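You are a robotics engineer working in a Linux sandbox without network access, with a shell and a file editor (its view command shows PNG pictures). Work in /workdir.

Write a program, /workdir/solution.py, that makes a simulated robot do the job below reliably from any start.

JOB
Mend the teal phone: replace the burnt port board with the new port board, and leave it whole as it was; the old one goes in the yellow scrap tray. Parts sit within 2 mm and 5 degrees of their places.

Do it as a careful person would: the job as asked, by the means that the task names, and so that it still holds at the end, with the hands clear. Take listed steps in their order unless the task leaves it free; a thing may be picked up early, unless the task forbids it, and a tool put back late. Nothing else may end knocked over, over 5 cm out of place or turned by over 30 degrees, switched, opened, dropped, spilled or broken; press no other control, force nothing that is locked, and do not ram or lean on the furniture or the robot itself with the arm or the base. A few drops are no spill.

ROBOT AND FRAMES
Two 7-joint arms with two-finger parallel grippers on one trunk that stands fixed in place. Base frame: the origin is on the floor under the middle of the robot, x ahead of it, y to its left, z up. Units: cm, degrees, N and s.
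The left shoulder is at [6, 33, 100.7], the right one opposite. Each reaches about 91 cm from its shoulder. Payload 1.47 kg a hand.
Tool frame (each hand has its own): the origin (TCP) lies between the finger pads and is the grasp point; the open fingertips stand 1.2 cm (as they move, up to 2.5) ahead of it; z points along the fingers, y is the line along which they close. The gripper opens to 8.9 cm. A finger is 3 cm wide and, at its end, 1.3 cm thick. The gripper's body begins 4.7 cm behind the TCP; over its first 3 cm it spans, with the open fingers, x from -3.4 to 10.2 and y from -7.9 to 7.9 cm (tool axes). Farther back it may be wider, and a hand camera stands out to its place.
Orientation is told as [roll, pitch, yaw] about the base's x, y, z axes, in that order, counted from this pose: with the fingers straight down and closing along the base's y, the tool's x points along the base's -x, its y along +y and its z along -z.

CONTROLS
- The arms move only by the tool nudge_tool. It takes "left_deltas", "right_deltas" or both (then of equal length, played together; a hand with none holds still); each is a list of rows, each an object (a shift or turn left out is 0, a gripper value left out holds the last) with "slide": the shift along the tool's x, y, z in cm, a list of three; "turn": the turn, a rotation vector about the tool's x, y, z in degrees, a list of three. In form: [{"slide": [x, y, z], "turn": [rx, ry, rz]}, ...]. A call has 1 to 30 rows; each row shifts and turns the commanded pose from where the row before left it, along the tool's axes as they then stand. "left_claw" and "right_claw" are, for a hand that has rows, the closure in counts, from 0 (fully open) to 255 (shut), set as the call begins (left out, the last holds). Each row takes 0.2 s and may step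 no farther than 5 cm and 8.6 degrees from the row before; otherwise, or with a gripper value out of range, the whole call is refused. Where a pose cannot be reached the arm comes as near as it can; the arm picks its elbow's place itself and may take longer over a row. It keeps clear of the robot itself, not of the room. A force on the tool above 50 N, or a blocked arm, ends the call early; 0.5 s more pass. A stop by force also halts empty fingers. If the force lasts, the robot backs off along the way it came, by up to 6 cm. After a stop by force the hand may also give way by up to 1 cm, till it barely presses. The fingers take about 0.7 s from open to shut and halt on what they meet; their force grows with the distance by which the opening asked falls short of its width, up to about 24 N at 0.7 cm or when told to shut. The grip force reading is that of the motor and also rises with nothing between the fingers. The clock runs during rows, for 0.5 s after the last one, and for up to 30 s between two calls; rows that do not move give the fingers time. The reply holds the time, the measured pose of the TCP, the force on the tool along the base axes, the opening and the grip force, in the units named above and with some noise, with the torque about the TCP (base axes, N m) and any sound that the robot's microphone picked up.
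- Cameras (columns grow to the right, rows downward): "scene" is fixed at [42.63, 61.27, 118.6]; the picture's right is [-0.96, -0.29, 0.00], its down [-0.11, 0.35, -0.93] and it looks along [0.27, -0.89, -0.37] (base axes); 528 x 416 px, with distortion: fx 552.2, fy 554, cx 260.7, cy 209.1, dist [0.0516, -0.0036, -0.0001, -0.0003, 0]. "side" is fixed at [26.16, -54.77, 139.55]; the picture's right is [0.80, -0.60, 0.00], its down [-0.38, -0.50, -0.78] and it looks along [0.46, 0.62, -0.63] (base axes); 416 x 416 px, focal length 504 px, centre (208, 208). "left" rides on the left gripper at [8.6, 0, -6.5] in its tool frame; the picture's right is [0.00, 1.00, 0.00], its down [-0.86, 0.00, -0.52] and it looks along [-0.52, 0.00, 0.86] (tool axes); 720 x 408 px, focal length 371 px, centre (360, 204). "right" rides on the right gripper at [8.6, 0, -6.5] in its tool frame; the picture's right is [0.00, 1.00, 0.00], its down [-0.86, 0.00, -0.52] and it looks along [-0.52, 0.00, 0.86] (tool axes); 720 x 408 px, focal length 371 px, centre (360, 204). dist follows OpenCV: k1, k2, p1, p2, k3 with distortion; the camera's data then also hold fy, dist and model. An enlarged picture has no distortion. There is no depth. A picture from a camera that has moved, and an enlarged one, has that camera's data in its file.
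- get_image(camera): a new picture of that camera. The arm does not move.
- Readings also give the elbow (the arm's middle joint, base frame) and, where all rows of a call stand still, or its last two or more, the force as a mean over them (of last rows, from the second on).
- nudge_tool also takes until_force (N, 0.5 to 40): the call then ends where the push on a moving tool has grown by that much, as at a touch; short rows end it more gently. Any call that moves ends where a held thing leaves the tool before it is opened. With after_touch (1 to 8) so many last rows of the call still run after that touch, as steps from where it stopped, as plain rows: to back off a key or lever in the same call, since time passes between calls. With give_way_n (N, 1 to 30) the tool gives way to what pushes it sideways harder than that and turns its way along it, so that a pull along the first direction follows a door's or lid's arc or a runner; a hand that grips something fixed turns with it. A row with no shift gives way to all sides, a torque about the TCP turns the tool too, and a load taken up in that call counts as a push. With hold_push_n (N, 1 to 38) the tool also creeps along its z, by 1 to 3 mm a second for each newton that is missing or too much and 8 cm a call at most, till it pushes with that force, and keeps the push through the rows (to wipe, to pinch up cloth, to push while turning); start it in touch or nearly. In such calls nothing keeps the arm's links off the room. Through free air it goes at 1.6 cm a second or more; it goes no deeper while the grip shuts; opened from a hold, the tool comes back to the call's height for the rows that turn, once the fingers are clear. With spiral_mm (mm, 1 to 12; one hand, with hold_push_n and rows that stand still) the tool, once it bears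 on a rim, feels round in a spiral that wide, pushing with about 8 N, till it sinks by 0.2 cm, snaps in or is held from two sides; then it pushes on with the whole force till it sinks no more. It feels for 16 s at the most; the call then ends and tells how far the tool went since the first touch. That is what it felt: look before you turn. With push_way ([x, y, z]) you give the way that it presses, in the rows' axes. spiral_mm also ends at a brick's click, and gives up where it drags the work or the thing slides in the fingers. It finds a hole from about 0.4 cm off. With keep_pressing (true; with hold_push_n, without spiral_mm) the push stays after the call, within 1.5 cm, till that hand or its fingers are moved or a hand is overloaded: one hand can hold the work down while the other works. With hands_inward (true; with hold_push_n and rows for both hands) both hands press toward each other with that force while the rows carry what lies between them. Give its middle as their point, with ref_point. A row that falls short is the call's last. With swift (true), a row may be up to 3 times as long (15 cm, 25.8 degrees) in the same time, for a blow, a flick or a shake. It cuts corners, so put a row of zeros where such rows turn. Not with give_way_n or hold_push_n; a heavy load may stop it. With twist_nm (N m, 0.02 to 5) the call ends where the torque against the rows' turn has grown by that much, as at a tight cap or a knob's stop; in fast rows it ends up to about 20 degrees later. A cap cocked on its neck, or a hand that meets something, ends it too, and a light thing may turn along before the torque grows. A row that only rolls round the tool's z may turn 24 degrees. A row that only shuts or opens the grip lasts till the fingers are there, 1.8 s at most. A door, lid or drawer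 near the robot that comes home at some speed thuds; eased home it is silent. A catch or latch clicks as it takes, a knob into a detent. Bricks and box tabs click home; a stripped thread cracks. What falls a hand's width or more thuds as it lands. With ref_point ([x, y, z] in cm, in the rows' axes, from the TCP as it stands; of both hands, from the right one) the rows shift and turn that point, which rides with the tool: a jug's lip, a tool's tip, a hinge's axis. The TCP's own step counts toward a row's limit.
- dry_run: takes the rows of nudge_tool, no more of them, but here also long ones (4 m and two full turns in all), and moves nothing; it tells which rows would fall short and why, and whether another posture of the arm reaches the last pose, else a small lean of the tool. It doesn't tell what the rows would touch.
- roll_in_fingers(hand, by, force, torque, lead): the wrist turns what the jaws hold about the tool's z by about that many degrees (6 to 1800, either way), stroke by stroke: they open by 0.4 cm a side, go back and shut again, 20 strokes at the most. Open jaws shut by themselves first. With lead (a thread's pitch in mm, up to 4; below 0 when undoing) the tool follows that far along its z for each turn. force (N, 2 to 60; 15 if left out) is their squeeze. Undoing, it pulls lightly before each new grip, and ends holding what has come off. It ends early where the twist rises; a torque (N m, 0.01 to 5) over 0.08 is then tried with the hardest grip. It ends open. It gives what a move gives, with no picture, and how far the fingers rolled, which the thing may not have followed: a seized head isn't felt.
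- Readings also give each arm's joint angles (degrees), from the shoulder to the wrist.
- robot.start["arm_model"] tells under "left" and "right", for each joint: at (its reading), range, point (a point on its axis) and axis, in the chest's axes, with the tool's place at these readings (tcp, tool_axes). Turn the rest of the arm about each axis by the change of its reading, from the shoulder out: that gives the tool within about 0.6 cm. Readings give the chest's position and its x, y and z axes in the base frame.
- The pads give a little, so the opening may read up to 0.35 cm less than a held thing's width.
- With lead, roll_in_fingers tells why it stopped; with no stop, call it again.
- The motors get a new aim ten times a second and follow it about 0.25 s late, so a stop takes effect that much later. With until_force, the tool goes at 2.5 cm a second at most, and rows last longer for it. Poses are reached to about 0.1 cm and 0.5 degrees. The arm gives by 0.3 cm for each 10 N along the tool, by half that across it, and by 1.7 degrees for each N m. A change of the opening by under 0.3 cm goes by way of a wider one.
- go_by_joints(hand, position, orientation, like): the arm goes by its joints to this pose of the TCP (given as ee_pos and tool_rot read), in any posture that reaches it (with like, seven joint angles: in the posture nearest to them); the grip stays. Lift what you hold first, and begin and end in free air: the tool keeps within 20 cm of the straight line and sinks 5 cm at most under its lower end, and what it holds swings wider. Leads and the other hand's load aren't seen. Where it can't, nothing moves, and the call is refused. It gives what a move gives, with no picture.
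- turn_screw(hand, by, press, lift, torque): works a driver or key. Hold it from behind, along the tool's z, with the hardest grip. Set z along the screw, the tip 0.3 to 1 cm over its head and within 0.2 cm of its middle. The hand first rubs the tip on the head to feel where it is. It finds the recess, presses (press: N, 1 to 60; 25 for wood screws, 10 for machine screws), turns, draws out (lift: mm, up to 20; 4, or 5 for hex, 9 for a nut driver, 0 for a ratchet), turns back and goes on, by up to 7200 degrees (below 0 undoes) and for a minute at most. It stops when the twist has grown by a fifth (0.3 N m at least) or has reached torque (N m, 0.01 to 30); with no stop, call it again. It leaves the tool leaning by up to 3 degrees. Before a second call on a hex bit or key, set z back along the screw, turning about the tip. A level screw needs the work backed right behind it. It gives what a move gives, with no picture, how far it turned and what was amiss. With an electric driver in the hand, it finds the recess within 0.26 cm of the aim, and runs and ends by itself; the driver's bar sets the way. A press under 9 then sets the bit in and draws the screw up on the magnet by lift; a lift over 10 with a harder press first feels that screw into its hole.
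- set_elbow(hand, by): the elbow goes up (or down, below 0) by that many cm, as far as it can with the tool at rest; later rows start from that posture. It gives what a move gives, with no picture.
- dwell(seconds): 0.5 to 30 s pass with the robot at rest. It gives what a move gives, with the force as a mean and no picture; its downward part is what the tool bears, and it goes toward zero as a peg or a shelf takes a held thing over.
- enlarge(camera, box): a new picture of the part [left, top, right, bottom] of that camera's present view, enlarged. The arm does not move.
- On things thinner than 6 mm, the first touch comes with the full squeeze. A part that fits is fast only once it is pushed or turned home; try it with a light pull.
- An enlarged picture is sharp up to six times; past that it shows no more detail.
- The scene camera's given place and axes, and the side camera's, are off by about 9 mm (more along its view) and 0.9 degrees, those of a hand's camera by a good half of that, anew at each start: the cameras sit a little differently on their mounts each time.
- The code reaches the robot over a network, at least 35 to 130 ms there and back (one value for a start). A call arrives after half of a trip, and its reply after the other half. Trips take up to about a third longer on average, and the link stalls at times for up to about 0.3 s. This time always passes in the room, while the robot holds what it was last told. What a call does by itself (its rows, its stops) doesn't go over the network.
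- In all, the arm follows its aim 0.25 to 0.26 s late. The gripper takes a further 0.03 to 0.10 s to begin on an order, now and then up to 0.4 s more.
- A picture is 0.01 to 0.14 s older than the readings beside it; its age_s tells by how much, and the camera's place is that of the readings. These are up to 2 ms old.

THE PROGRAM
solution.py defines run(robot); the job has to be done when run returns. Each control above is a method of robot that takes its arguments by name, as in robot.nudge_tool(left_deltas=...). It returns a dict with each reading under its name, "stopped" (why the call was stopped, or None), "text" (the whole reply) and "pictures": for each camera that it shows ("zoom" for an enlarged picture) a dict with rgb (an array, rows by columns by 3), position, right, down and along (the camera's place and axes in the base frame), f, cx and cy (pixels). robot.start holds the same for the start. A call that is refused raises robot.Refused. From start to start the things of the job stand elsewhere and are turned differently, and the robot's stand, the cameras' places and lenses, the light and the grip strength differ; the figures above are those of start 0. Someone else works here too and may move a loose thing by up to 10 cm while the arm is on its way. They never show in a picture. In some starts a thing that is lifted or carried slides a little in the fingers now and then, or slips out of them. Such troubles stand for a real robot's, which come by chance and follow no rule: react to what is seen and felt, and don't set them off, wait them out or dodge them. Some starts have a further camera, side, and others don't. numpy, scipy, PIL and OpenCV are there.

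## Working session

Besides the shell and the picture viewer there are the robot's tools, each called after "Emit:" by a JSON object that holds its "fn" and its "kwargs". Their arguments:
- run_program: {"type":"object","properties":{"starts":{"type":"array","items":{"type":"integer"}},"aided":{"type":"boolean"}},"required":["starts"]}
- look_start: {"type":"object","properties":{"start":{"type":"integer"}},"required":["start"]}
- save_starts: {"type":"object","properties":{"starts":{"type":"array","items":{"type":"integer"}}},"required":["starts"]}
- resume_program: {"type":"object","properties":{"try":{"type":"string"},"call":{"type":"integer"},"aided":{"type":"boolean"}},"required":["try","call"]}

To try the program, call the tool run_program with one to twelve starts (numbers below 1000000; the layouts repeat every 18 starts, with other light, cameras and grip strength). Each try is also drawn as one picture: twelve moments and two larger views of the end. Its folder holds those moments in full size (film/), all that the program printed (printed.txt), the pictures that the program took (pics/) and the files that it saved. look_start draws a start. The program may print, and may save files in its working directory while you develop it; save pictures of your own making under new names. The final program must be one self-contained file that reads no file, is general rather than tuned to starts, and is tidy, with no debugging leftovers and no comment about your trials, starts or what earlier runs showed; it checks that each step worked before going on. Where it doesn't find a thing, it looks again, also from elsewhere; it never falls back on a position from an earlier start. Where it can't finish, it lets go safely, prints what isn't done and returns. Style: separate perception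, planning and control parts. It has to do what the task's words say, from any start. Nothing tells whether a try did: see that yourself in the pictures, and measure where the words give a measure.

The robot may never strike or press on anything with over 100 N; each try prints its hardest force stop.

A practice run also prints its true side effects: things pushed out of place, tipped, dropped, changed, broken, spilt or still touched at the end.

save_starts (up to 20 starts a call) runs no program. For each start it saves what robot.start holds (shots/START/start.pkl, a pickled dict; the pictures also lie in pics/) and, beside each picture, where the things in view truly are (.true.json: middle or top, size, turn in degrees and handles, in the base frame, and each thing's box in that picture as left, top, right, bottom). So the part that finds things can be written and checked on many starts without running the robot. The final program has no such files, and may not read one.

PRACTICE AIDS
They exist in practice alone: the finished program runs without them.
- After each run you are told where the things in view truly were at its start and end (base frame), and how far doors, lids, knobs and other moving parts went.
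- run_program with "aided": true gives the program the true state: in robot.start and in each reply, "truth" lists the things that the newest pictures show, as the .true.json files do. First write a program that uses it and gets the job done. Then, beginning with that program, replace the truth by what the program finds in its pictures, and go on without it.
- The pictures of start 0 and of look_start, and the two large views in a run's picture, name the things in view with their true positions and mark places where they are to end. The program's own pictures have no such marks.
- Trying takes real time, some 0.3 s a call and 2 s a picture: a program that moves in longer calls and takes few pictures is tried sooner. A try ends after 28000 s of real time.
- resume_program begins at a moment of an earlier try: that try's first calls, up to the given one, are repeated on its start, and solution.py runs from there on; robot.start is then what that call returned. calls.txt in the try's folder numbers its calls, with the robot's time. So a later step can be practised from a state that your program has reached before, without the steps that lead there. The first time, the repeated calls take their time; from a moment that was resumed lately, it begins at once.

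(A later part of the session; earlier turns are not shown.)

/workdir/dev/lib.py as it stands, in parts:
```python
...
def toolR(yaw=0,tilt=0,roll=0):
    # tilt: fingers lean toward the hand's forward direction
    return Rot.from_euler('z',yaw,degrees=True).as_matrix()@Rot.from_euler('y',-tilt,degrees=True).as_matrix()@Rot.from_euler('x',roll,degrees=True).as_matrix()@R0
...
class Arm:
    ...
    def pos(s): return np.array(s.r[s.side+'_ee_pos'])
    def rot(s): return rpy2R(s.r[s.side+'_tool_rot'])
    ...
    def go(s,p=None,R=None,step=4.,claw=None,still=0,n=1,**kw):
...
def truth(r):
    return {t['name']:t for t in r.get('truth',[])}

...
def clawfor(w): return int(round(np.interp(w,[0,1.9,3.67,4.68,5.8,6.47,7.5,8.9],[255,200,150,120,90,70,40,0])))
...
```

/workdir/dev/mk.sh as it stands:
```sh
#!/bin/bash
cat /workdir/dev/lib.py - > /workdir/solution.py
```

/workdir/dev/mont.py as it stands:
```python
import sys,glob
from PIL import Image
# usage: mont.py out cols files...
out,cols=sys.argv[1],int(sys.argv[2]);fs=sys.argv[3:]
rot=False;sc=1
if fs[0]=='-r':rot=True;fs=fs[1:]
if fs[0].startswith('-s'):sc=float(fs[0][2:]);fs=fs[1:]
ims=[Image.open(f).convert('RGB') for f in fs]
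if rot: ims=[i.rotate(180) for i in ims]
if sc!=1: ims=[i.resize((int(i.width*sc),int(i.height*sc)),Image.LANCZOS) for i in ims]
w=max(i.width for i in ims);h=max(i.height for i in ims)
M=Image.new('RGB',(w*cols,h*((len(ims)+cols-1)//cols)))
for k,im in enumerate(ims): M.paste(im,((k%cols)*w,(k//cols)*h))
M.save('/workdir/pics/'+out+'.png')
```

Emit:
{"fn": "run_program", "kwargs": {"starts": [2,1,8,12,14,20], "aided": true}}

```text
start 2: the program ran to its end; ended at 43 s after 28 calls; force stops 0; side effects: none; picture: runs/013_start2/film.png
truly, at the start (base frame, cm): new port board middle [52.7, -10.6, 75.6], turned 7.0 degrees; teal back cover middle [53.0, 6.0, 76.8], turned -90.0 degrees; scrap top [65.5, -13.0, 74.6], turned -90.0 degrees; board rest middle [52.7, -10.6, 74.8], turned -83.0 degrees; orange phone middle [49.0, -36.0, 74.6], turned -86.0 degrees; yellow scrap tray middle [65.5, -13.0, 75.1], turned -90.0 degrees; new phone screen middle [64.0, -37.0, 75.6], turned 90.0 degrees; screen rest middle [64.0, -37.0, 74.8], turned -90.0 degrees
truly, at the end (base frame, cm): new port board middle [51.4, -9.6, 75.2], turned 7.0 degrees; teal back cover middle [53.0, 6.0, 76.8], turned -90.0 degrees; scrap top [65.5, -13.0, 74.6], turned -90.0 degrees; board rest middle [52.7, -10.6, 74.8], turned -83.0 degrees; yellow scrap tray middle [65.5, -13.0, 75.1], turned -90.0 degrees; orange phone middle [49.0, -36.0, 74.6], turned -86.0 degrees; new phone screen middle [64.0, -37.0, 75.6], turned 90.0 degrees; screen rest middle [64.0, -37.0, 74.8], turned -90.0 degrees; phone leaflet middle [84.9, 6.0, 87.3], turned -90.0 degrees; screen carton middle [85.0, -25.0, 77.0], turned -88.0 degrees
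stopped in row 8 (right hand): the held thing left the tool; the commanded pose is now the measured one [] 0.0 [49.57, -6.02, 80.5] {'name': 'new port board', 'centre': [51.4, -9.6, 75.2], 'size': [1.6, 3.8, 0.4], 'yaw': 7.0, 'tilt': 34, 'foot_top_z': [74.6, 75.8]}
14:-0.0,2.4,t0 17:-0.0,2.4,t0 20:0.0,2.3,t0 23:-0.0,2.4,t0 26:-0.1,2.4,t0 29:-0.0,2.5,t0 32:-0.0,2.4,t0 35:-0.1,2.5,t0 38:0.0,2.4,t0 40:0.0,2.4,t0 42:-1.7,5.3,t34

start 1: the program ran to its end; ended at 55 s after 38 calls; force stops 0; side effects: pc board is still touched; picture: runs/013_start1/film.png
truly, at the start (base frame, cm): new port board middle [53.3, -13.3, 75.6], turned -11.0 degrees; teal back cover middle [58.0, 6.0, 76.8], turned -90.0 degrees; scrap top [63.7, -7.1, 74.6], turned 43.0 degrees; board rest middle [53.3, -13.3, 74.8], turned -101.0 degrees; orange phone middle [54.0, -36.0, 74.6], turned -86.0 degrees; yellow scrap tray middle [63.7, -7.1, 75.1], turned 43.0 degrees; new phone screen middle [69.0, -37.0, 75.6], turned 90.0 degrees; screen rest middle [69.0, -37.0, 74.8], turned -90.0 degrees; screen press middle [57.5, -56.0, 76.5], turned -90.0 degrees
truly, at the end (base frame, cm): new port board middle [53.3, -13.2, 78.0], turned -11.0 degrees; teal back cover middle [58.0, 6.0, 76.8], turned -90.0 degrees; scrap top [63.7, -7.1, 74.6], turned 43.0 degrees; board rest middle [53.3, -13.3, 74.8], turned -101.0 degrees; yellow scrap tray middle [63.7, -7.1, 75.1], turned 43.0 degrees; orange phone middle [54.0, -36.0, 74.6], turned -86.0 degrees; new phone screen middle [69.0, -37.0, 75.6], turned 90.0 degrees; screen carton middle [90.0, -25.0, 77.0], turned -88.0 degrees; phone leaflet middle [89.2, 5.4, 87.3], turned -90.0 degrees; screen press middle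 [57.5, -56.0, 76.5], turned -90.0 degrees
15:0.1,2.4,t1 18:0.0,2.4,t1 20:0.0,2.4,t0 23:0.0,2.3,t1 26:0.1,2.4,t1 28:0.0,2.3,t1 31:0.1,2.4,t1 34:0.1,2.3,t1 36:0.1,2.3,t0 39:0.1,2.4,t1 42:0.1,2.4,t0 44:0.0,2.3,t1 47:0.1,2.3,t0 50:0.1,2.4,t1 52:0.2,2.4,t1 55:0.2,2.4,t1

start 8: the program ran to its end; ended at 14 s after 8 calls; force stops 0; side effects: none; picture: runs/013_start8/film.png
truly, at the start (base frame, cm): new port board middle [52.8, -11.1, 75.6], turned 21.0 degrees; teal back cover middle [58.0, 1.0, 76.8], turned -90.0 degrees; scrap top [70.5, -18.0, 74.6], turned -90.0 degrees; board rest middle [52.8, -11.1, 74.8], turned -69.0 degrees; orange phone middle [54.0, -41.0, 74.6], turned -86.0 degrees; yellow scrap tray middle [70.5, -18.0, 75.1], turned -90.0 degrees
truly, at the end (base frame, cm): new port board middle [55.1, -9.9, 74.4], turned 22.0 degrees; teal back cover middle [58.0, 1.0, 76.8], turned -90.0 degrees; scrap top [70.5, -18.0, 74.6], turned -90.0 degrees; board rest middle [52.8, -11.1, 74.8], turned -69.0 degrees; yellow scrap tray middle [70.5, -18.0, 75.1], turned -90.0 degrees; phone leaflet middle [89.9, 1.0, 87.3], turned -90.0 degrees; orange phone middle [54.0, -41.0, 74.6], turned -86.0 degrees
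None [] 0.0 [52.04, -2.0, 80.51] {'name': 'new port board', 'centre': [55.1, -9.9, 74.4], 'size': [1.6, 3.8, 0.4], 'yaw': 22.0, 'tilt': 0, 'foot_top_z': [74.2, 74.6]}
14:1.7,6.1,t0

start 12: the program ran to its end; ended at 55 s after 38 calls; force stops 0; side effects: pc board is still touched; picture: runs/013_start12/film.png
truly, at the start (base frame, cm): new port board middle [50.4, -12.7, 75.6], turned -1.0 degrees; teal back cover middle [58.0, 1.0, 76.8], turned -90.0 degrees; scrap top [64.1, -18.0, 74.6], turned -8.0 degrees; board rest middle [50.4, -12.7, 74.8], turned -91.0 degrees; orange phone middle [54.0, -41.0, 74.6], turned -86.0 degrees; yellow scrap tray middle [64.1, -18.0, 75.1], turned -8.0 degrees; new phone screen middle [69.0, -42.0, 75.6], turned 90.0 degrees; screen rest middle [69.0, -42.0, 74.8], turned -90.0 degrees
truly, at the end (base frame, cm): new port board middle [50.3, -12.8, 78.1], turned -1.0 degrees; teal back cover middle [58.0, 1.0, 76.8], turned -90.0 degrees; scrap top [64.1, -18.0, 74.6], turned -8.0 degrees; board rest middle [50.4, -12.7, 74.8], turned -91.0 degrees; yellow scrap tray middle [64.1, -18.0, 75.1], turned -8.0 degrees; orange phone middle [54.0, -41.0, 74.6], turned -86.0 degrees; new phone screen middle [69.0, -42.0, 75.6], turned 90.0 degrees; screen rest middle [69.0, -42.0, 74.8], turned -90.0 degrees; phone leaflet middle [89.3, 4.0, 87.3], turned -90.0 degrees; screen carton middle [90.0, -30.0, 77.0], turned -88.0 degrees
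14:-0.1,2.3,t1 17:-0.1,2.4,t1 20:-0.1,2.4,t0 22:-0.1,2.3,t1 25:-0.0,2.4,t1 28:-0.1,2.4,t1 31:-0.0,2.3,t0 33:-0.0,2.3,t0 36:-0.1,2.4,t1 39:-0.0,2.4,t0 42:-0.1,2.4,t0 44:-0.0,2.3,t0 47:-0.0,2.4,t1 50:-0.0,2.4,t0 52:-0.1,2.3,t0 55:-0.1,2.4,t1

start 14: the program ran to its end; ended at 17 s after 10 calls; force stops 0; side effects: none; picture: runs/013_start14/film.png
truly, at the start (base frame, cm): new port board middle [59.0, -26.9, 75.6], turned -17.0 degrees; teal back cover middle [58.0, -4.0, 76.8], turned -90.0 degrees; scrap top [67.8, -3.8, 74.6], turned 142.0 degrees; board rest middle [59.0, -26.9, 74.8], turned -107.0 degrees; orange phone middle [54.0, -46.0, 74.6], turned -86.0 degrees; yellow scrap tray middle [67.8, -3.8, 75.1], turned 142.0 degrees; new phone screen middle [69.0, -47.0, 75.6], turned 90.0 degrees; screen rest middle [69.0, -47.0, 74.8], turned -90.0 degrees
truly, at the end (base frame, cm): new port board middle [52.7, -5.0, 74.4], turned -64.0 degrees; teal back cover middle [58.0, -4.0, 76.8], turned -90.0 degrees; scrap top [67.8, -3.8, 74.6], turned 142.0 degrees; yellow scrap tray middle [67.8, -3.8, 75.1], turned 142.0 degrees; board rest middle [59.0, -26.9, 74.8], turned -107.0 degrees; phone leaflet middle [89.5, -2.4, 87.3], turned -90.0 degrees; orange phone middle [54.0, -46.0, 74.6], turned -86.0 degrees; new phone screen middle [69.0, -47.0, 75.6], turned 90.0 degrees; screen rest middle [69.0, -47.0, 74.8], turned -90.0 degrees
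stopped in row 4 (right hand): the held thing left the tool; the commanded pose is now the measured one [] 0.0 [53.35, -6.63, 80.4] {'name': 'new port board', 'centre': [52.7, -5.0, 74.4], 'size': [1.6, 3.8, 0.4], 'yaw': -64.0, 'tilt': 0, 'foot_top_z': [74.2, 74.6]}
16:0.1,2.5,t0 17:-0.0,6.0,t0

start 20: the program ran to its end; ended at 14 s after 8 calls; force stops 0; side effects: none; picture: runs/013_start20/film.png
truly, at the start (base frame, cm): new port board middle [52.7, -10.6, 75.6], turned 7.0 degrees; teal back cover middle [53.0, 6.0, 76.8], turned -90.0 degrees; scrap top [65.5, -13.0, 74.6], turned -90.0 degrees; board rest middle [52.7, -10.6, 74.8], turned -83.0 degrees; orange phone middle [49.0, -36.0, 74.6], turned -86.0 degrees; yellow scrap tray middle [65.5, -13.0, 75.1], turned -90.0 degrees; new phone screen middle [64.0, -37.0, 75.6], turned 90.0 degrees; screen rest middle [64.0, -37.0, 74.8], turned -90.0 degrees
truly, at the end (base frame, cm): new port board middle [46.4, -5.4, 74.4], turned 9.0 degrees; teal back cover middle [53.0, 6.0, 76.8], turned -90.0 degrees; scrap top [65.5, -13.0, 74.6], turned -90.0 degrees; board rest middle [52.7, -10.6, 74.8], turned -83.0 degrees; yellow scrap tray middle [65.5, -13.0, 75.1], turned -90.0 degrees; orange phone middle [49.0, -36.0, 74.6], turned -86.0 degrees; phone leaflet middle [84.9, 6.0, 87.3], turned -90.0 degrees; new phone screen middle [64.0, -37.0, 75.6], turned 90.0 degrees; screen rest middle [64.0, -37.0, 74.8], turned -90.0 degrees; screen carton middle [85.0, -25.0, 77.0], turned -88.0 degrees
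stopped in row 11 (right hand): the held thing left the tool; the commanded pose is now the measured one [] 0.01 [47.57, -3.01, 80.4] {'name': 'new port board', 'centre': [46.4, -5.4, 74.4], 'size': [1.6, 3.8, 0.4], 'yaw': 9.0, 'tilt': 180, 'foot_top_z': [74.2, 74.6]}
14:-2.0,6.0,t180
```

```bash
cd /workdir; cat > dev/slip.py <<'E'
def run(robot):
    T=truth(robot.start);b=np.array(T['new port board']['centre']);th=T['new port board']['yaw']
    c=np.array(T['teal back cover']['centre'])
    L=Arm(robot,'left');A=Arm(robot,'right')
    L.go([38,35,104])
    A.go([b[0]-3,b[1],92],toolR(th-90),claw=clawfor(2.8))
    A.go([b[0],b[1],81]);A.go([b[0],b[1],ZG],step=.7,still=2);A.go(claw=clawfor(WG),still=4)
    out=[]
    for k in range(-2,12):
        if k==-2: pass
        elif k==-1: A.go([b[0],b[1],80.5],step=.5)
        elif k%2==0: A.go([c[0]-6,-2,80.5],toolR(-170),step=2)
        else: A.go([b[0],b[1],80.5],toolR(th-90),step=2)
        r=A.r
        t=truth(robot.get_image(camera='right')).get('new port board')
        if t:
            d=A.rot().T@(np.array(t['centre'])-A.pos());out.append('%.0f:%.1f,%.1f,t%d,w%.2f,%.0fN'%(r['clock'],d[0],d[2],t['tilt'],r['right_gripper_width'],r['right_gripper_force']))
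        if r['stopped'] or not t or d[2]>3.2:
            print(r['stopped'],[l for l in r['text'].split('\n') if 'heard' in l],r['right_gripper_width'],r['right_ee_pos'],t);break
    print(*out)
E
(echo "ZG=78.05;WG=1.25"; cat dev/slip.py) | dev/mk.sh
```

```text
(no output)
```

Emit:
{"fn": "run_program", "kwargs": {"starts": [8,14,20], "aided": true}}

```text
start 8: the program ran to its end; ended at 30 s after 20 calls; force stops 0; side effects: none; picture: runs/014_start8/film.png
truly, at the start (base frame, cm): new port board middle [52.8, -11.1, 75.6], turned 21.0 degrees; teal back cover middle [58.0, 1.0, 76.8], turned -90.0 degrees; scrap top [70.5, -18.0, 74.6], turned -90.0 degrees; board rest middle [52.8, -11.1, 74.8], turned -69.0 degrees; orange phone middle [54.0, -41.0, 74.6], turned -86.0 degrees; yellow scrap tray middle [70.5, -18.0, 75.1], turned -90.0 degrees
truly, at the end (base frame, cm): new port board middle [51.9, -5.0, 74.4], turned -53.0 degrees; teal back cover middle [58.0, 1.0, 76.8], turned -90.0 degrees; scrap top [70.5, -18.0, 74.6], turned -90.0 degrees; board rest middle [52.8, -11.1, 74.8], turned -69.0 degrees; yellow scrap tray middle [70.5, -18.0, 75.1], turned -90.0 degrees; orange phone middle [54.0, -41.0, 74.6], turned -86.0 degrees; phone leaflet middle [89.9, 1.0, 87.3], turned -90.0 degrees; screen carton middle [90.0, -30.0, 77.0], turned -88.0 degrees
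stopped in row 7 (right hand): the held thing left the tool; the commanded pose is now the measured one [] 1.15 [52.42, -6.07, 80.52] {'name': 'new port board', 'centre': [51.9, -5.0, 74.4], 'size': [1.6, 3.8, 0.4], 'yaw': -53.0, 'tilt': 0, 'foot_top_z': [74.2, 74.6]}
9:0.1,2.5,t0,w1.59,11N 11:0.1,2.4,t0,w1.59,11N 14:0.0,2.4,t0,w1.59,10N 18:0.0,2.4,t0,w1.59,10N 21:-0.0,2.5,t0,w1.59,11N 24:0.0,2.4,t0,w1.59,11N 28:0.0,2.4,t0,w1.59,11N 30:0.5,6.1,t0,w1.15,0N

start 14: the program ran to its end; ended at 15 s after 10 calls; force stops 0; side effects: none; picture: runs/014_start14/film.png
truly, at the start (base frame, cm): new port board middle [59.0, -26.9, 75.6], turned -17.0 degrees; teal back cover middle [58.0, -4.0, 76.8], turned -90.0 degrees; scrap top [67.8, -3.8, 74.6], turned 142.0 degrees; board rest middle [59.0, -26.9, 74.8], turned -107.0 degrees; orange phone middle [54.0, -46.0, 74.6], turned -86.0 degrees; yellow scrap tray middle [67.8, -3.8, 75.1], turned 142.0 degrees; new phone screen middle [69.0, -47.0, 75.6], turned 90.0 degrees; screen rest middle [69.0, -47.0, 74.8], turned -90.0 degrees
truly, at the end (base frame, cm): new port board middle [55.1, -13.7, 74.6], turned -81.0 degrees; teal back cover middle [58.0, -4.0, 76.8], turned -90.0 degrees; scrap top [67.8, -3.8, 74.6], turned 142.0 degrees; yellow scrap tray middle [67.8, -3.8, 75.1], turned 142.0 degrees; board rest middle [59.0, -26.9, 74.8], turned -107.0 degrees; orange phone middle [54.0, -46.0, 74.6], turned -86.0 degrees; phone leaflet middle [89.5, -2.4, 87.3], turned -90.0 degrees; new phone screen middle [69.0, -47.0, 75.6], turned 90.0 degrees; screen rest middle [69.0, -47.0, 74.8], turned -90.0 degrees; screen carton middle [90.0, -35.0, 77.0], turned -88.0 degrees
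stopped in row 10 (right hand): the held thing left the tool; the commanded pose is now the measured one [] 1.37 [54.78, -11.97, 80.44] {'name': 'new port board', 'centre': [55.1, -13.7, 74.6], 'size': [1.6, 3.8, 0.4], 'yaw': -81.0, 'tilt': 6, 'foot_top_z': [74.2, 75.1]}
11:0.0,2.4,t0,w1.60,12N 13:0.1,2.5,t0,w1.60,11N 15:-0.7,5.8,t6,w1.37,0N

start 20: the program ran to its end; ended at 46 s after 32 calls; force stops 0; side effects: pc board is still touched; picture: runs/014_start20/film.png
truly, at the start (base frame, cm): new port board middle [52.7, -10.6, 75.6], turned 7.0 degrees; teal back cover middle [53.0, 6.0, 76.8], turned -90.0 degrees; scrap top [65.5, -13.0, 74.6], turned -90.0 degrees; board rest middle [52.7, -10.6, 74.8], turned -83.0 degrees; orange phone middle [49.0, -36.0, 74.6], turned -86.0 degrees; yellow scrap tray middle [65.5, -13.0, 75.1], turned -90.0 degrees; new phone screen middle [64.0, -37.0, 75.6], turned 90.0 degrees; screen rest middle [64.0, -37.0, 74.8], turned -90.0 degrees
truly, at the end (base frame, cm): new port board middle [52.7, -10.5, 78.2], turned 7.0 degrees; teal back cover middle [53.0, 6.0, 76.8], turned -90.0 degrees; scrap top [65.5, -13.0, 74.6], turned -90.0 degrees; board rest middle [52.7, -10.6, 74.8], turned -83.0 degrees; yellow scrap tray middle [65.5, -13.0, 75.1], turned -90.0 degrees; orange phone middle [49.0, -36.0, 74.6], turned -86.0 degrees; new phone screen middle [64.0, -37.0, 75.6], turned 90.0 degrees; screen rest middle [64.0, -37.0, 74.8], turned -90.0 degrees; phone leaflet middle [84.9, 6.0, 87.3], turned -90.0 degrees; screen carton middle [85.0, -25.0, 77.0], turned -88.0 degrees
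10:0.0,2.3,t1,w1.59,10N 12:0.0,2.3,t1,w1.59,11N 14:0.0,2.3,t1,w1.59,10N 17:0.0,2.3,t1,w1.59,10N 20:0.1,2.3,t1,w1.59,10N 23:0.1,2.3,t1,w1.59,10N 26:0.1,2.3,t1,w1.59,10N 28:0.1,2.3,t0,w1.59,10N 31:0.1,2.3,t1,w1.59,10N 34:0.1,2.4,t1,w1.59,10N 37:0.1,2.3,t1,w1.59,10N 40:0.1,2.3,t1,w1.59,11N 43:0.1,2.3,t1,w1.59,11N 46:0.1,2.4,t1,w1.59,10N
```

```bash
cd /workdir; mkdir -p src; cat > src/10_geometry.py <<'E'
import itertools
import math
from collections import namedtuple

import cv2
import numpy as np
from scipy import ndimage
from scipy.spatial.transform import Rotation

# ======================================================================
# Geometry: poses are 4 x 4 matrices, in cm and degrees
# ======================================================================

UP = np.array([0.0, 0.0, 1.0])
FINGERS_DOWN = np.diag([-1.0, 1.0, -1.0])


def turn(vector):
    return Rotation.from_rotvec(vector, degrees=True).as_matrix()


def turn_of(rotation):
    return Rotation.from_matrix(rotation).as_rotvec(degrees=True)


def pose(position=(0, 0, 0), rotation=np.eye(3)):
    result = np.eye(4)
    result[:3, :3], result[:3, 3] = rotation, position
    return result


def flat(x, y, z, yaw=0.0):
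    return pose((x, y, z), turn(UP * yaw))


def inverse(frame):
    return pose(-frame[:3, :3].T @ frame[:3, 3], frame[:3, :3].T)


def apply(frame, points):
    return np.asarray(points, float) @ frame[:3, :3].T + frame[:3, 3]


def shifted(frame, vector):
    return pose(frame[:3, 3] + vector, frame[:3, :3])


def nudged(frame, change):
    """The frame shifted by change[:3] and turned by change[3:], in its own axes."""
    return frame @ pose(change[:3], turn(change[3:]))


def difference(frame, other):
    """The change that nudges frame onto other."""
    between = inverse(frame) @ other
    return np.r_[between[:3, 3], turn_of(between[:3, :3])]


def yaw_of(frame):
    return math.degrees(math.atan2(frame[1, 0], frame[0, 0]))


def tilt_of(frame):
    return math.degrees(math.acos(np.clip(frame[2, 2], -1, 1)))


def norm(vector):
    return float(np.linalg.norm(vector))


def unit(vector):
    return np.asarray(vector, float) / max(norm(vector), 1e-9)


def swing(start, end):
    """The shortest rotation vector that takes one direction to another."""
    axis = np.cross(start, end)
    return unit(axis) * math.degrees(math.atan2(norm(axis), np.dot(start, end)))


def tool_rotation(yaw, lean=(0, 0, 0)):
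    """Fingers down, turned by yaw about the vertical, then leant by a level rotation vector."""
    return turn(lean) @ turn(UP * yaw) @ FINGERS_DOWN


def yaw_and_lean(tool):
    lean = swing(-UP, tool[:3, 2])
    return yaw_of(turn(-lean) @ tool[:3, :3] @ FINGERS_DOWN), lean


E
cat > src/15_robot.py <<'E'
# ======================================================================
# The robot's build
# ======================================================================

CAMERA_MOUNT = pose((8.6, 0, -6.5), turn((0, -31.15, 0)) @ turn((0, 0, 90)))
OPENINGS = (0, 1.9, 3.67, 4.68, 5.8, 6.47, 7.5, 8.9)
TIP_REACHES = (2.45, 2.51, 2.45, 2.34, 2.15, 1.99, 1.75, 1.24)
CLAW_COUNTS = (255, 200, 150, 120, 90, 70, 40, 0)


def tip_reach(opening):
    """How far the fingertips stand ahead of the TCP."""
    return float(np.interp(opening, OPENINGS, TIP_REACHES))


class Arm:
    """Which tool poses one arm can take."""

    def __init__(self, start, side):
        model = start["arm_model"][side]
        points = np.array(model["point"])
        wrist = np.array(model["tool_axes"]) @ (points[5] - model["tcp"])
        self.side = side
        self.sign = 1 if side == "left" else -1
        self.shoulder = start["chest position"] + points[0] @ np.array(start["chest axes"])
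        self.length = norm(points[3] - points[0]) + norm(points[5] - points[3])
        self.wrist_back, self.wrist_aside = -wrist[2], norm(wrist[:2])

    def wound(self, yaw):
        """The yaw counted the way the last joint gets there."""
        return self.sign * ((self.sign * yaw + 15) % 360 - 15)

    def slack(self, tool):
        """The reach that is left at this pose, in cm; below 0 where the pose can't be taken."""
        if not 20 <= self.sign * self.wound(yaw_and_lean(tool)[0]) <= 310:
            return -99.0
        x, y, z = apply(inverse(tool), self.shoulder)
        return self.length - 0.3 - math.hypot(math.hypot(x, y) - self.wrist_aside, z + self.wrist_back)


E
cat > src/50_control.py <<'E'
# ======================================================================
# Control
# ======================================================================

class Setback(Exception):
    """A step went wrong in a way that a fresh look and another attempt may put right."""


class Hand:
    """Moves one hand and keeps track of the pose that it was last told to take."""

    def __init__(self, robot, side):
        self.robot, self.side = robot, side
        self.arm = Arm(robot.start, side)
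        self.reply = robot.start
        self.aim = self.pose
        self.sounds = ""

    def reading(self, name):
        return self.reply[f"{self.side}_{name}"]

    @property
    def pose(self):
        angles = Rotation.from_euler("xyz", self.reading("tool_rot"), degrees=True)
        return pose(self.reading("ee_pos"), angles.as_matrix() @ FINGERS_DOWN)

    @property
    def opening(self):
        return self.reading("gripper_width")

    def steps(self, start, end, speed, turn_speed):
        """The poses of the rows that lead from start to end, at 0.2 s a row."""
        (yaw0, lean0), (yaw1, lean1) = yaw_and_lean(start), yaw_and_lean(end)
        yaw0, yaw1 = self.arm.wound(yaw0), self.arm.wound(yaw1)
        way = end[:3, 3] - start[:3, 3]
        angle = math.hypot(yaw1 - yaw0, norm(lean1 - lean0))
        count = max(1, math.ceil(5 * max(norm(way) / speed, angle / turn_speed)))
        return [pose(start[:3, 3] + way * share,
                     tool_rotation(yaw0 + (yaw1 - yaw0) * share, lean0 + (lean1 - lean0) * share))
                for share in np.arange(1, count + 1) / count]

    def move(self, *targets, speed=20.0, turn_speed=38.0, rest=0, opening=None, **options):
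        """Goes through the targets; tells whether the move was ended by a touch."""
        path = [self.aim]
        for target in targets:
            path += self.steps(path[-1], target, speed, turn_speed)
        path += [path[-1]] * rest
        if opening is not None:
            options[f"{self.side}_claw"] = round(float(np.interp(opening, OPENINGS, CLAW_COUNTS)))
        for first in range(0, len(path) - 1, 30):
            if self.play(path[first:first + 31], options):
                return True
        return False

    def play(self, path, options):
        changes = [difference(a, b) for a, b in zip(path, path[1:])]
        rows = [{"slide": change[:3].tolist(), "turn": change[3:].tolist()} for change in changes]
        self.reply = self.robot.nudge_tool(**{f"{self.side}_deltas": rows}, **options)
        text, stopped = self.reply["text"], self.reply["stopped"] or ""
        self.sounds += "".join(line for line in text.splitlines() if line.startswith("heard"))
        if "row's line" in stopped:
            way = unit(path[-1][:3, 3] - path[0][:3, 3])
            self.aim = shifted(path[0], way * (way @ (self.pose[:3, 3] - path[0][:3, 3])))
            return True
        if stopped or "out of reach" in text:
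            self.aim = self.pose
            raise Setback(stopped or f"the {self.side} hand fell short")
        self.aim = path[-1]
        return False

    def grip(self, opening):
        self.move(rest=3, opening=opening)


E
cat > dev/mk.sh <<'E'
#!/bin/bash
# all sources but the job, plus helpers, plus stdin
cd /workdir
cat $(ls src/*.py | grep -v 90_) dev/dbg.py - > solution.py
E
cat > dev/dbg.py <<'E'
import pickle
def truth(r): return {t['name']:t for t in r.get('truth',[])}
def tt(robot,side,*names):
    r=robot.get_image(camera=side)
    return ' '.join('%s %s y%d t%d;'%(t['name'].split()[-1],t['centre'],t['yaw'],t['tilt']) for t in r.get('truth',[]) if 'centre' in t and any(n in t['name'] for n in names))
def T(x,y,z,yaw,lean=(0,0,0)): return pose((x,y,z),tool_rotation(yaw,lean))
def show(h,tag=''):
    print(tag,'t',h.reply['clock'],'aim',h.aim[:3,3].round(2),'p',h.reading('ee_pos'),h.reading('tool_rot'),'F',h.reading('wrist_force'),'w',h.opening,h.reading('gripper_force'),h.sounds);h.sounds=''
def lookpose(P,dist,yaw,tilt,up=12):
    R=turn(UP*yaw)@turn((0,-tilt,0))@FINGERS_DOWN;a=math.radians(31.15-up)
    return pose(np.array(P)-dist*(R@[-math.sin(a),0,math.cos(a)])-R@CAMERA_MOUNT[:3,3],R)
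DATA=[]
def shot(h,P,w,tag):
    c=apply(inverse(h.pose@CAMERA_MOUNT),P);u,v=360+371*c[0]/c[2],204+371*c[1]/c[2];hh=w*408/720
    l=np.clip(u-w/2,0,720-w);t=np.clip(v-hh/2,0,408-hh)
    h.reply=h.robot.enlarge(camera=h.side,box=[int(l),int(t),int(l+w),int(t+hh)])
    DATA.append(dict(tag=tag,side=h.side,pic=h.reply['pictures']['zoom'],tool=h.pose,opening=h.opening))
def dump(): pickle.dump(DATA,open('data.pkl','wb'))
E
dev/mk.sh <<'E'
def views(A,P,w,tag,dist=19,vs=((-45,-10),(-135,10),(-225,-15),(-300,15))):
    for yaw,tilt in vs:
        t=lookpose(P,dist,yaw,tilt)
        if A.arm.slack(t)<0: print('skip',tag,yaw);continue
        A.move(shifted(t,UP*1),t,rest=2);shot(A,P,w,tag)
def pull(A,x,y,w,z,tag,yaw=-90):
    A.move(T(x,y,84,yaw),opening=w+1.2);A.move(T(x,y,z+tip_reach(w),yaw),speed=5,rest=1);A.grip(0)
    shot(A,[x,y+(2 if w>5 else 0),z],600 if w>2 else 240,tag+'_grip');A.move(T(x,y,z+tip_reach(w)+1.5,yaw),speed=2,rest=1);shot(A,[x,y+(2 if w>5 else 0),z+1.5],600 if w>2 else 240,tag+'_held')
def put(A,x,y,w,z,yaw=-90):
    A.move(T(x,y,A.aim[2,3],yaw),speed=10);A.move(T(x,y,z+.5,yaw),speed=5);A.move(T(x,y,z-.5,yaw),speed=.6,until_force=2);A.grip(w+1.2);A.move(T(x,y,85,yaw))
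def run(robot):
    L=Hand(robot,'left');A=Hand(robot,'right');c=np.array([58,1,76.8])
    L.move(T(38,35,104,45));A.move(T(52,-10,92,-45))
    views(A,c,460,'cover');views(A,c,400,'cover',24,((-30,30),(-90,-25),(-160,-25),(-270,25)))
    b=np.array([50.4,-12.7,75.6]);views(A,b,170,'new',17)
    views(A,[64.1,-18,75],420,'tray',20,((-45,-5),(-135,10),(-280,10)))
    pull(A,58,1,5.8,76.5,'cover');put(A,67,1,5.8,76.5)
    views(A,c,420,'battery')
    pull(A,58,1.4,4.4,76.6,'battery');put(A,50,1,4.4,76.6)
    views(A,c,420,'frame')
    pull(A,58,-3.3,5.2,76.5,'frame');put(A,50,12,5.2,76.6)
    views(A,c,420,'chassis');views(A,c+[0,5,-.3],170,'burnt',17)
    pull(A,58,6,1.6,76.5,'burnt',-180);put(A,63,-18,1.6,77.2,-180)
    views(A,c+[0,5,-.3],170,'seat',17)
    dump()
E
```

```text
(no output)
```

Emit:
{"fn": "run_program", "kwargs": {"starts": [12], "aided": true}}

```text
start 12: the program crashed; ended at 6 s after 4 calls; force stops 0; side effects: none; picture: runs/015_start12/film.png
truly, at the start (base frame, cm): new port board middle [50.4, -12.7, 75.6], turned -1.0 degrees; teal back cover middle [58.0, 1.0, 76.8], turned -90.0 degrees; scrap top [64.1, -18.0, 74.6], turned -8.0 degrees; board rest middle [50.4, -12.7, 74.8], turned -91.0 degrees; orange phone middle [54.0, -41.0, 74.6], turned -86.0 degrees; yellow scrap tray middle [64.1, -18.0, 75.1], turned -8.0 degrees; new phone screen middle [69.0, -42.0, 75.6], turned 90.0 degrees; screen rest middle [69.0, -42.0, 74.8], turned -90.0 degrees
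truly, at the end (base frame, cm): new port board middle [50.4, -12.7, 75.6], turned -1.0 degrees; teal back cover middle [58.0, 1.0, 76.8], turned -90.0 degrees; scrap top [64.1, -18.0, 74.6], turned -8.0 degrees; board rest middle [50.4, -12.7, 74.8], turned -91.0 degrees; yellow scrap tray middle [64.1, -18.0, 75.1], turned -8.0 degrees; phone leaflet middle [89.3, 4.0, 87.3], turned -90.0 degrees; orange phone middle [54.0, -41.0, 74.6], turned -86.0 degrees; screen carton middle [90.0, -30.0, 77.0], turned -88.0 degrees; new phone screen middle [69.0, -42.0, 75.6], turned 90.0 degrees; screen rest middle [69.0, -42.0, 74.8], turned -90.0 degrees
Traceback (most recent call last):
  File "solution.py", line 236, in run
    views(A,c,460,'cover');views(A,c,400,'cover',24,((-30,30),(-90,-25),(-160,-25),(-270,25)))
    ~~~~~^^^^^^^^^^^^^^^^^
  File "solution.py", line 227, in views
    A.move(shifted(t,UP*1),t,rest=2);shot(A,P,w,tag)
                                     ~~~~^^^^^^^^^^^
  File "solution.py", line 221, in shot
    DATA.append(dict(tag=tag,side=h.side,pic=h.reply['pictures']['zoom'],tool=h.pose,opening=h.opening))
                                                                              ^^^^^^
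  File "solution.py", line 154, in pose
    angles = Rotation.from_euler("xyz", self.reading("tool_rot"), degrees=True)
                                        ~~~~~~~~~~~~^^^^^^^^^^^^
  File "solution.py", line 150, in reading
    return self.reply[f"{self.side}_{name}"]
           ~~~~~~~~~~^^^^^^^^^^^^^^^^^^^^^^^
KeyError: 'right_tool_rot'
```

```bash
cd /workdir; sed -i "s/h.reply=h.robot.enlarge(/r=h.robot.enlarge(/; s/pic=h.reply\['pictures'\]/pic=r['pictures']/" dev/dbg.py solution.py; cat src/10* src/15* > /tmp/g.py; cat >> /tmp/g.py <<'E'
import pickle
for s in range(0,18,2):
    d=pickle.load(open(f'shots/{s}/start.pkl','rb'));o=[]
    for k in ('left','right'):
        p=d['pictures'][k];C=pose(p['position'],np.c_[p['right'],p['down'],p['along']])
        T=pose(d[k+'_ee_pos'],Rotation.from_euler('xyz',d[k+'_tool_rot'],degrees=True).as_matrix()@FINGERS_DOWN)
        o+=[(inverse(T)@C)[:3,3].round(2),difference(T@CAMERA_MOUNT,C)[3:].round(2)]
    print(*o)
E
python3 /tmp/g.py
```

```text
[ 8.67  0.05 -6.46] [ 0.01 -0.01 -0.07] [ 8.58 -0.03 -6.56] [ 0.05 -0.05 -0.05]
[ 8.59  0.08 -6.46] [ 0.03  0.   -0.05] [ 8.6  -0.07 -6.59] [ 0.01  0.01 -0.06]
[ 8.56  0.11 -6.44] [ 0.03  0.02 -0.08] [ 8.59 -0.1  -6.58] [ 0.03  0.02 -0.09]
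[ 8.52  0.06 -6.46] [-0.03  0.03  0.03] [ 8.64 -0.06 -6.56] [-0.09  0.02  0.04]
[ 8.64  0.1  -6.43] [ 0.03  0.04 -0.06] [ 8.55 -0.05 -6.58] [ 0.05  0.01 -0.03]
[ 8.57 -0.03 -6.47] [-0.01  0.04  0.04] [ 8.7  -0.03 -6.53] [-0.04  0.04  0.04]
[ 8.63 -0.06 -6.46] [-0.05 -0.03  0.07] [ 8.68  0.04 -6.56] [-0.03  0.02 -0.  ]
[ 8.61 -0.06 -6.47] [0.02 0.06 0.  ] [ 8.68  0.   -6.55] [ 0.04  0.06 -0.01]
[ 8.58  0.09 -6.45] [-0.04 -0.07  0.03] [ 8.63 -0.03 -6.55] [-0.06 -0.07  0.04]
```

Emit:
{"fn": "run_program", "kwargs": {"starts": [12], "aided": true}}

```text
start 12: the program crashed; ended at 9 s after 5 calls; force stops 0; side effects: none; picture: runs/016_start12/film.png
truly, at the start (base frame, cm): new port board middle [50.4, -12.7, 75.6], turned -1.0 degrees; teal back cover middle [58.0, 1.0, 76.8], turned -90.0 degrees; scrap top [64.1, -18.0, 74.6], turned -8.0 degrees; board rest middle [50.4, -12.7, 74.8], turned -91.0 degrees; orange phone middle [54.0, -41.0, 74.6], turned -86.0 degrees; yellow scrap tray middle [64.1, -18.0, 75.1], turned -8.0 degrees; new phone screen middle [69.0, -42.0, 75.6], turned 90.0 degrees; screen rest middle [69.0, -42.0, 74.8], turned -90.0 degrees
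truly, at the end (base frame, cm): new port board middle [50.4, -12.7, 75.6], turned -1.0 degrees; teal back cover middle [58.0, 1.0, 76.8], turned -90.0 degrees; scrap top [64.1, -18.0, 74.6], turned -8.0 degrees; board rest middle [50.4, -12.7, 74.8], turned -91.0 degrees; yellow scrap tray middle [64.1, -18.0, 75.1], turned -8.0 degrees; phone leaflet middle [89.3, 4.0, 87.3], turned -90.0 degrees; orange phone middle [54.0, -41.0, 74.6], turned -86.0 degrees
Traceback (most recent call last):
  File "solution.py", line 236, in run
    views(A,c,460,'cover');views(A,c,400,'cover',24,((-30,30),(-90,-25),(-160,-25),(-270,25)))
    ~~~~~^^^^^^^^^^^^^^^^^
  File "solution.py", line 227, in views
    A.move(shifted(t,UP*1),t,rest=2);shot(A,P,w,tag)
    ~~~~~~^^^^^^^^^^^^^^^^^^^^^^^^^^
  File "solution.py", line 181, in move
    if self.play(path[first:first + 31], options):
       ~~~~~~~~~^^^^^^^^^^^^^^^^^^^^^^^^^^^^^^^^^
  File "solution.py", line 197, in play
    raise Setback(stopped or f"the {self.side} hand fell short")
<run_path>.Setback: the right hand fell short
```

```bash
cd /workdir; python3 - <<'E'
s=open('solution.py').read()
s=s.replace("""        A.move(shifted(t,UP*1),t,rest=2);shot(A,P,w,tag)""","""        try: A.move(shifted(t,UP*1),t,rest=2)
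        except Setback as e: print(tag,yaw,tilt,round(A.arm.slack(t),1),round(A.arm.slack(A.pose),1),[l for l in A.reply['text'].split('\\n') if 'reach' in l],A.reading('joint angles'));A.move(rest=2)
        shot(A,P,w,tag)""")
open('solution.py','w').write(s)
E
```

```text
(no output)
```

Emit:
{"fn": "run_program", "kwargs": {"starts": [12], "aided": true}}

```text
start 12: the program crashed; ended at 87 s after 43 calls; force stops 0; side effects: pc cover is still touched; picture: runs/017_start12/film.png
truly, at the start (base frame, cm): new port board middle [50.4, -12.7, 75.6], turned -1.0 degrees; teal back cover middle [58.0, 1.0, 76.8], turned -90.0 degrees; scrap top [64.1, -18.0, 74.6], turned -8.0 degrees; board rest middle [50.4, -12.7, 74.8], turned -91.0 degrees; orange phone middle [54.0, -41.0, 74.6], turned -86.0 degrees; yellow scrap tray middle [64.1, -18.0, 75.1], turned -8.0 degrees; new phone screen middle [69.0, -42.0, 75.6], turned 90.0 degrees; screen rest middle [69.0, -42.0, 74.8], turned -90.0 degrees
truly, at the end (base frame, cm): new port board middle [50.4, -12.7, 75.6], turned -1.0 degrees; grey speaker frame middle [58.0, 1.0, 76.7], turned -90.0 degrees; orange phone battery middle [58.0, 1.4, 76.8], turned -90.0 degrees; teal back cover middle [64.6, 0.9, 78.4], turned -90.0 degrees; scrap top [64.1, -18.0, 74.6], turned -8.0 degrees; yellow scrap tray middle [64.1, -18.0, 75.1], turned -8.0 degrees; board rest middle [50.4, -12.7, 74.8], turned -91.0 degrees; phone leaflet middle [89.3, 4.0, 87.3], turned -90.0 degrees; screen carton middle [90.0, -30.0, 77.0], turned -88.0 degrees; new phone screen middle [69.0, -42.0, 75.6], turned 90.0 degrees; screen rest middle [69.0, -42.0, 74.8], turned -90.0 degrees; orange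 phone middle [54.0, -41.0, 74.6], turned -86.0 degrees
cover -135 10 4.6 4.8 ['right hand out of reach, approached as far as the arm can: row 11 (row 11: joint 1 at its end (1 is at the shoulder); short by 0.5 cm and 7.0 degrees)'] [175.2, -74.1, -90.2, 64.2, -71.4, 104.1, 1.0]
Traceback (most recent call last):
  File "solution.py", line 241, in run
    pull(A,58,1,5.8,76.5,'cover');put(A,67,1,5.8,76.5)
                                  ~~~^^^^^^^^^^^^^^^^^
  File "solution.py", line 234, in put
    A.move(T(x,y,A.aim[2,3],yaw),speed=10);A.move(T(x,y,z+.5,yaw),speed=5);A.move(T(x,y,z-.5,yaw),speed=.6,until_force=2);A.grip(w+1.2);A.move(T(x,y,85,yaw))
    ~~~~~~^^^^^^^^^^^^^^^^^^^^^^^^^^^^^^^^
  File "solution.py", line 181, in move
    if self.play(path[first:first + 31], options):
       ~~~~~~~~~^^^^^^^^^^^^^^^^^^^^^^^^^^^^^^^^^
  File "solution.py", line 197, in play
    raise Setback(stopped or f"the {self.side} hand fell short")
<run_path>.Setback: the right hand fell short
```

```bash
cd /workdir; python3 - <<'E'
s=open('src/50_control.py').read()
s=s.replace('''    def grip(self, opening):
''','''    def go_by_joints(self, target, posture):
        angles = Rotation.from_matrix(target[:3, :3] @ FINGERS_DOWN).as_euler("xyz", degrees=True)
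        self.reply = self.robot.go_by_joints(hand=self.side, position=target[:3, 3].tolist(),
                                             orientation=angles.tolist(), like=list(posture))
        self.aim = target
        if self.reply["stopped"]:
            self.aim = self.pose
            raise Setback(self.reply["stopped"])

    def grip(self, opening):
''')
open('src/50_control.py','w').write(s)
s=open('solution.py').read()
s=s[s.index('def views('):]
s=s.replace("L.move(T(38,35,104,45));A.move(T(52,-10,92,-45))","""L.go_by_joints(T(38,38,103,90),(5,-10,-10,120,0,70,-90));show(L);print(L.reply['text'][-300:],L.reading('joint angles'))
    A.go_by_joints(T(52,-18,98,-90),(45,20,-25,110,10,65,-75));show(A);print(A.reading('joint angles'))""")
open('/tmp/e.py','w').write(s)
E
dev/mk.sh < /tmp/e.py
```

```text
(no output)
```

Emit:
{"fn": "run_program", "kwargs": {"starts": [12], "aided": true}}

```text
start 12: the program crashed; ended at 203 s after 106 calls; force stops 0; side effects: none; picture: runs/018_start12/film.png
truly, at the start (base frame, cm): new port board middle [50.4, -12.7, 75.6], turned -1.0 degrees; teal back cover middle [58.0, 1.0, 76.8], turned -90.0 degrees; scrap top [64.1, -18.0, 74.6], turned -8.0 degrees; board rest middle [50.4, -12.7, 74.8], turned -91.0 degrees; orange phone middle [54.0, -41.0, 74.6], turned -86.0 degrees; yellow scrap tray middle [64.1, -18.0, 75.1], turned -8.0 degrees; new phone screen middle [69.0, -42.0, 75.6], turned 90.0 degrees; screen rest middle [69.0, -42.0, 74.8], turned -90.0 degrees
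truly, at the end (base frame, cm): new port board middle [50.4, -12.7, 75.6], turned -1.0 degrees; grey speaker frame middle [49.9, 16.2, 74.5], turned -90.0 degrees; orange phone battery middle [49.9, 1.0, 74.5], turned -90.0 degrees; teal back cover middle [66.9, 1.2, 74.6], turned -90.0 degrees; burnt port board middle [58.0, 6.0, 76.6], turned -90.0 degrees; scrap top [64.1, -18.0, 74.6], turned -8.0 degrees; board rest middle [50.4, -12.7, 74.8], turned -91.0 degrees; yellow scrap tray middle [64.1, -18.0, 75.1], turned -8.0 degrees; phone leaflet middle [89.3, 4.0, 87.3], turned -90.0 degrees
 t 2.0 aim [ 38.  38. 103.] p [37.98, 38.04, 103.01] [-0.2, 0.1, 89.9] F [0.3, 0.4, -0.3] w 8.88 0.0 
right_torque: [-0.01, -0.01, 0.01]
right_gripper_width: 8.87
right_gripper_force: 0.1
right_joint angles: [95.6, -43.1, -57.0, 115.8, -34.9, 91.0, -133.5]
right_elbow: [12.03, -50.28, 123.97]
chest position: [-0.01, -0.0, 100.69]
chest axes: [[1.0, 0.0001, 0.0], [-0.0001, 1.0, 0.0], [0.0, 0.0, 1.0]] [-7.5, -30.6, -1.2, 134.9, -0.5, 75.6, -98.5]
 t 4.1 aim [ 52. -18.  98.] p [51.97, -17.96, 97.96] [0.2, 0.1, -90.1] F [0.1, 0.4, 0.2] w 8.87 0.1 
[55.0, 2.5, -37.5, 112.5, 1.7, 65.2, -73.1]
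Traceback (most recent call last):
  File "solution.py", line 257, in run
    pull(A,58,6,1.6,76.5,'burnt',-180);put(A,63,-18,1.6,77.2,-180)
    ~~~~^^^^^^^^^^^^^^^^^^^^^^^^^^^^^^
  File "solution.py", line 241, in pull
    shot(A,[x,y+(2 if w>5 else 0),z],600 if w>2 else 240,tag+'_grip');A.move(T(x,y,z+tip_reach(w)+1.5,yaw),speed=2,rest=1);shot(A,[x,y+(2 if w>5 else 0),z+1.5],600 if w>2 else 240,tag+'_held')
                                                                      ~~~~~~^^^^^^^^^^^^^^^^^^^^^^^^^^^^^^^^^^^^^^^^^^^^^^
  File "solution.py", line 181, in move
    if self.play(path[first:first + 31], options):
       ~~~~~~~~~^^^^^^^^^^^^^^^^^^^^^^^^^^^^^^^^^
  File "solution.py", line 197, in play
    raise Setback(stopped or f"the {self.side} hand fell short")
<run_path>.Setback: stopped in row 3 (right hand): the held thing left the tool; the commanded pose is now the measured one
```

```bash
cd /workdir; ls runs/018_start12/pics/*zoom.png | wc -l; python3 dev/mont.py a 2 -r $(ls runs/018_start12/pics/*zoom.png | tail -2); tail -5 runs/018_start12/calls.txt
```

```text
38
102 198.2 s nudge_tool
103 200.0 s nudge_tool
104 201.3 s nudge_tool
105 201.4 s enlarge
106 202.6 s nudge_tool
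```

View /workdir/pics/a.png

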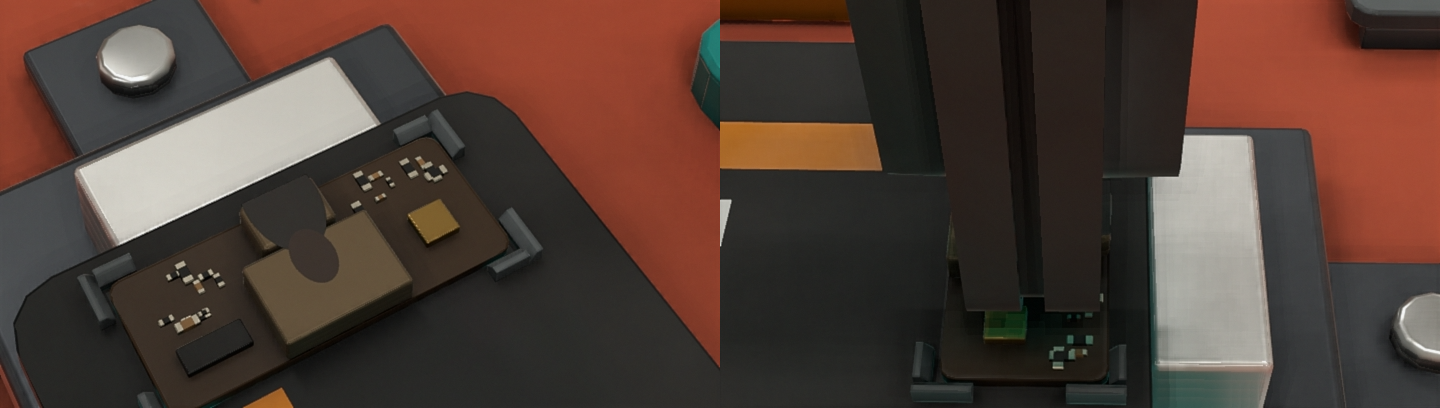

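```bash
cd /workdir; dev/mk.sh <<'E'
def run(robot):
    A=Hand(robot,'right');A.aim=T(58,6,76.5+tip_reach(1.6),-180);show(A)
    A.move(T(58,6,79.6,-180),rest=1)
    for w,dx in ((2.6,0),(2.6,.3),(1.95,0),(1.95,.05),(1.95,.1),(1.95,.2),(1.95,.4),(1.95,-.1),(1.95,-.2)):
        A.move(T(58+dx,6,79.4,-180),opening=w,rest=2);A.move(T(58+dx,6,78.5,-180),speed=.4,until_force=2)
        print('touch',w,A.opening,(A.pose[:3,3]-[58,6,tip_reach(A.opening)]).round(2))
        A.move(T(58+dx,6,79.4,-180))
    for z,dx,ww in ((76.6,0,1.2),(76.55,0,1.2),(76.5,0,1.2),(76.45,0,1.2),(76.4,0,1.2),(76.55,.3,1.2),(76.5,.3,1.2),(76.45,.3,1.2),(76.55,0,0),(76.5,0,0),(76.45,0,0)):
        A.move(T(58+dx,6,79.5,-180),opening=2.6,rest=2);A.move(T(58+dx,6,z+2.51,-180),speed=.5,rest=2);p=A.pose[:3,3]-[58,6,2.51]
        A.grip(ww);print('grip',z,dx,ww,p.round(2),(A.pose[:3,3]-[58,6,2.51]).round(2),A.opening,A.reading('gripper_force'))
        A.grip(2.6)
    print(tt(robot,'right','burnt'))
E
```

```text
(no output)
```

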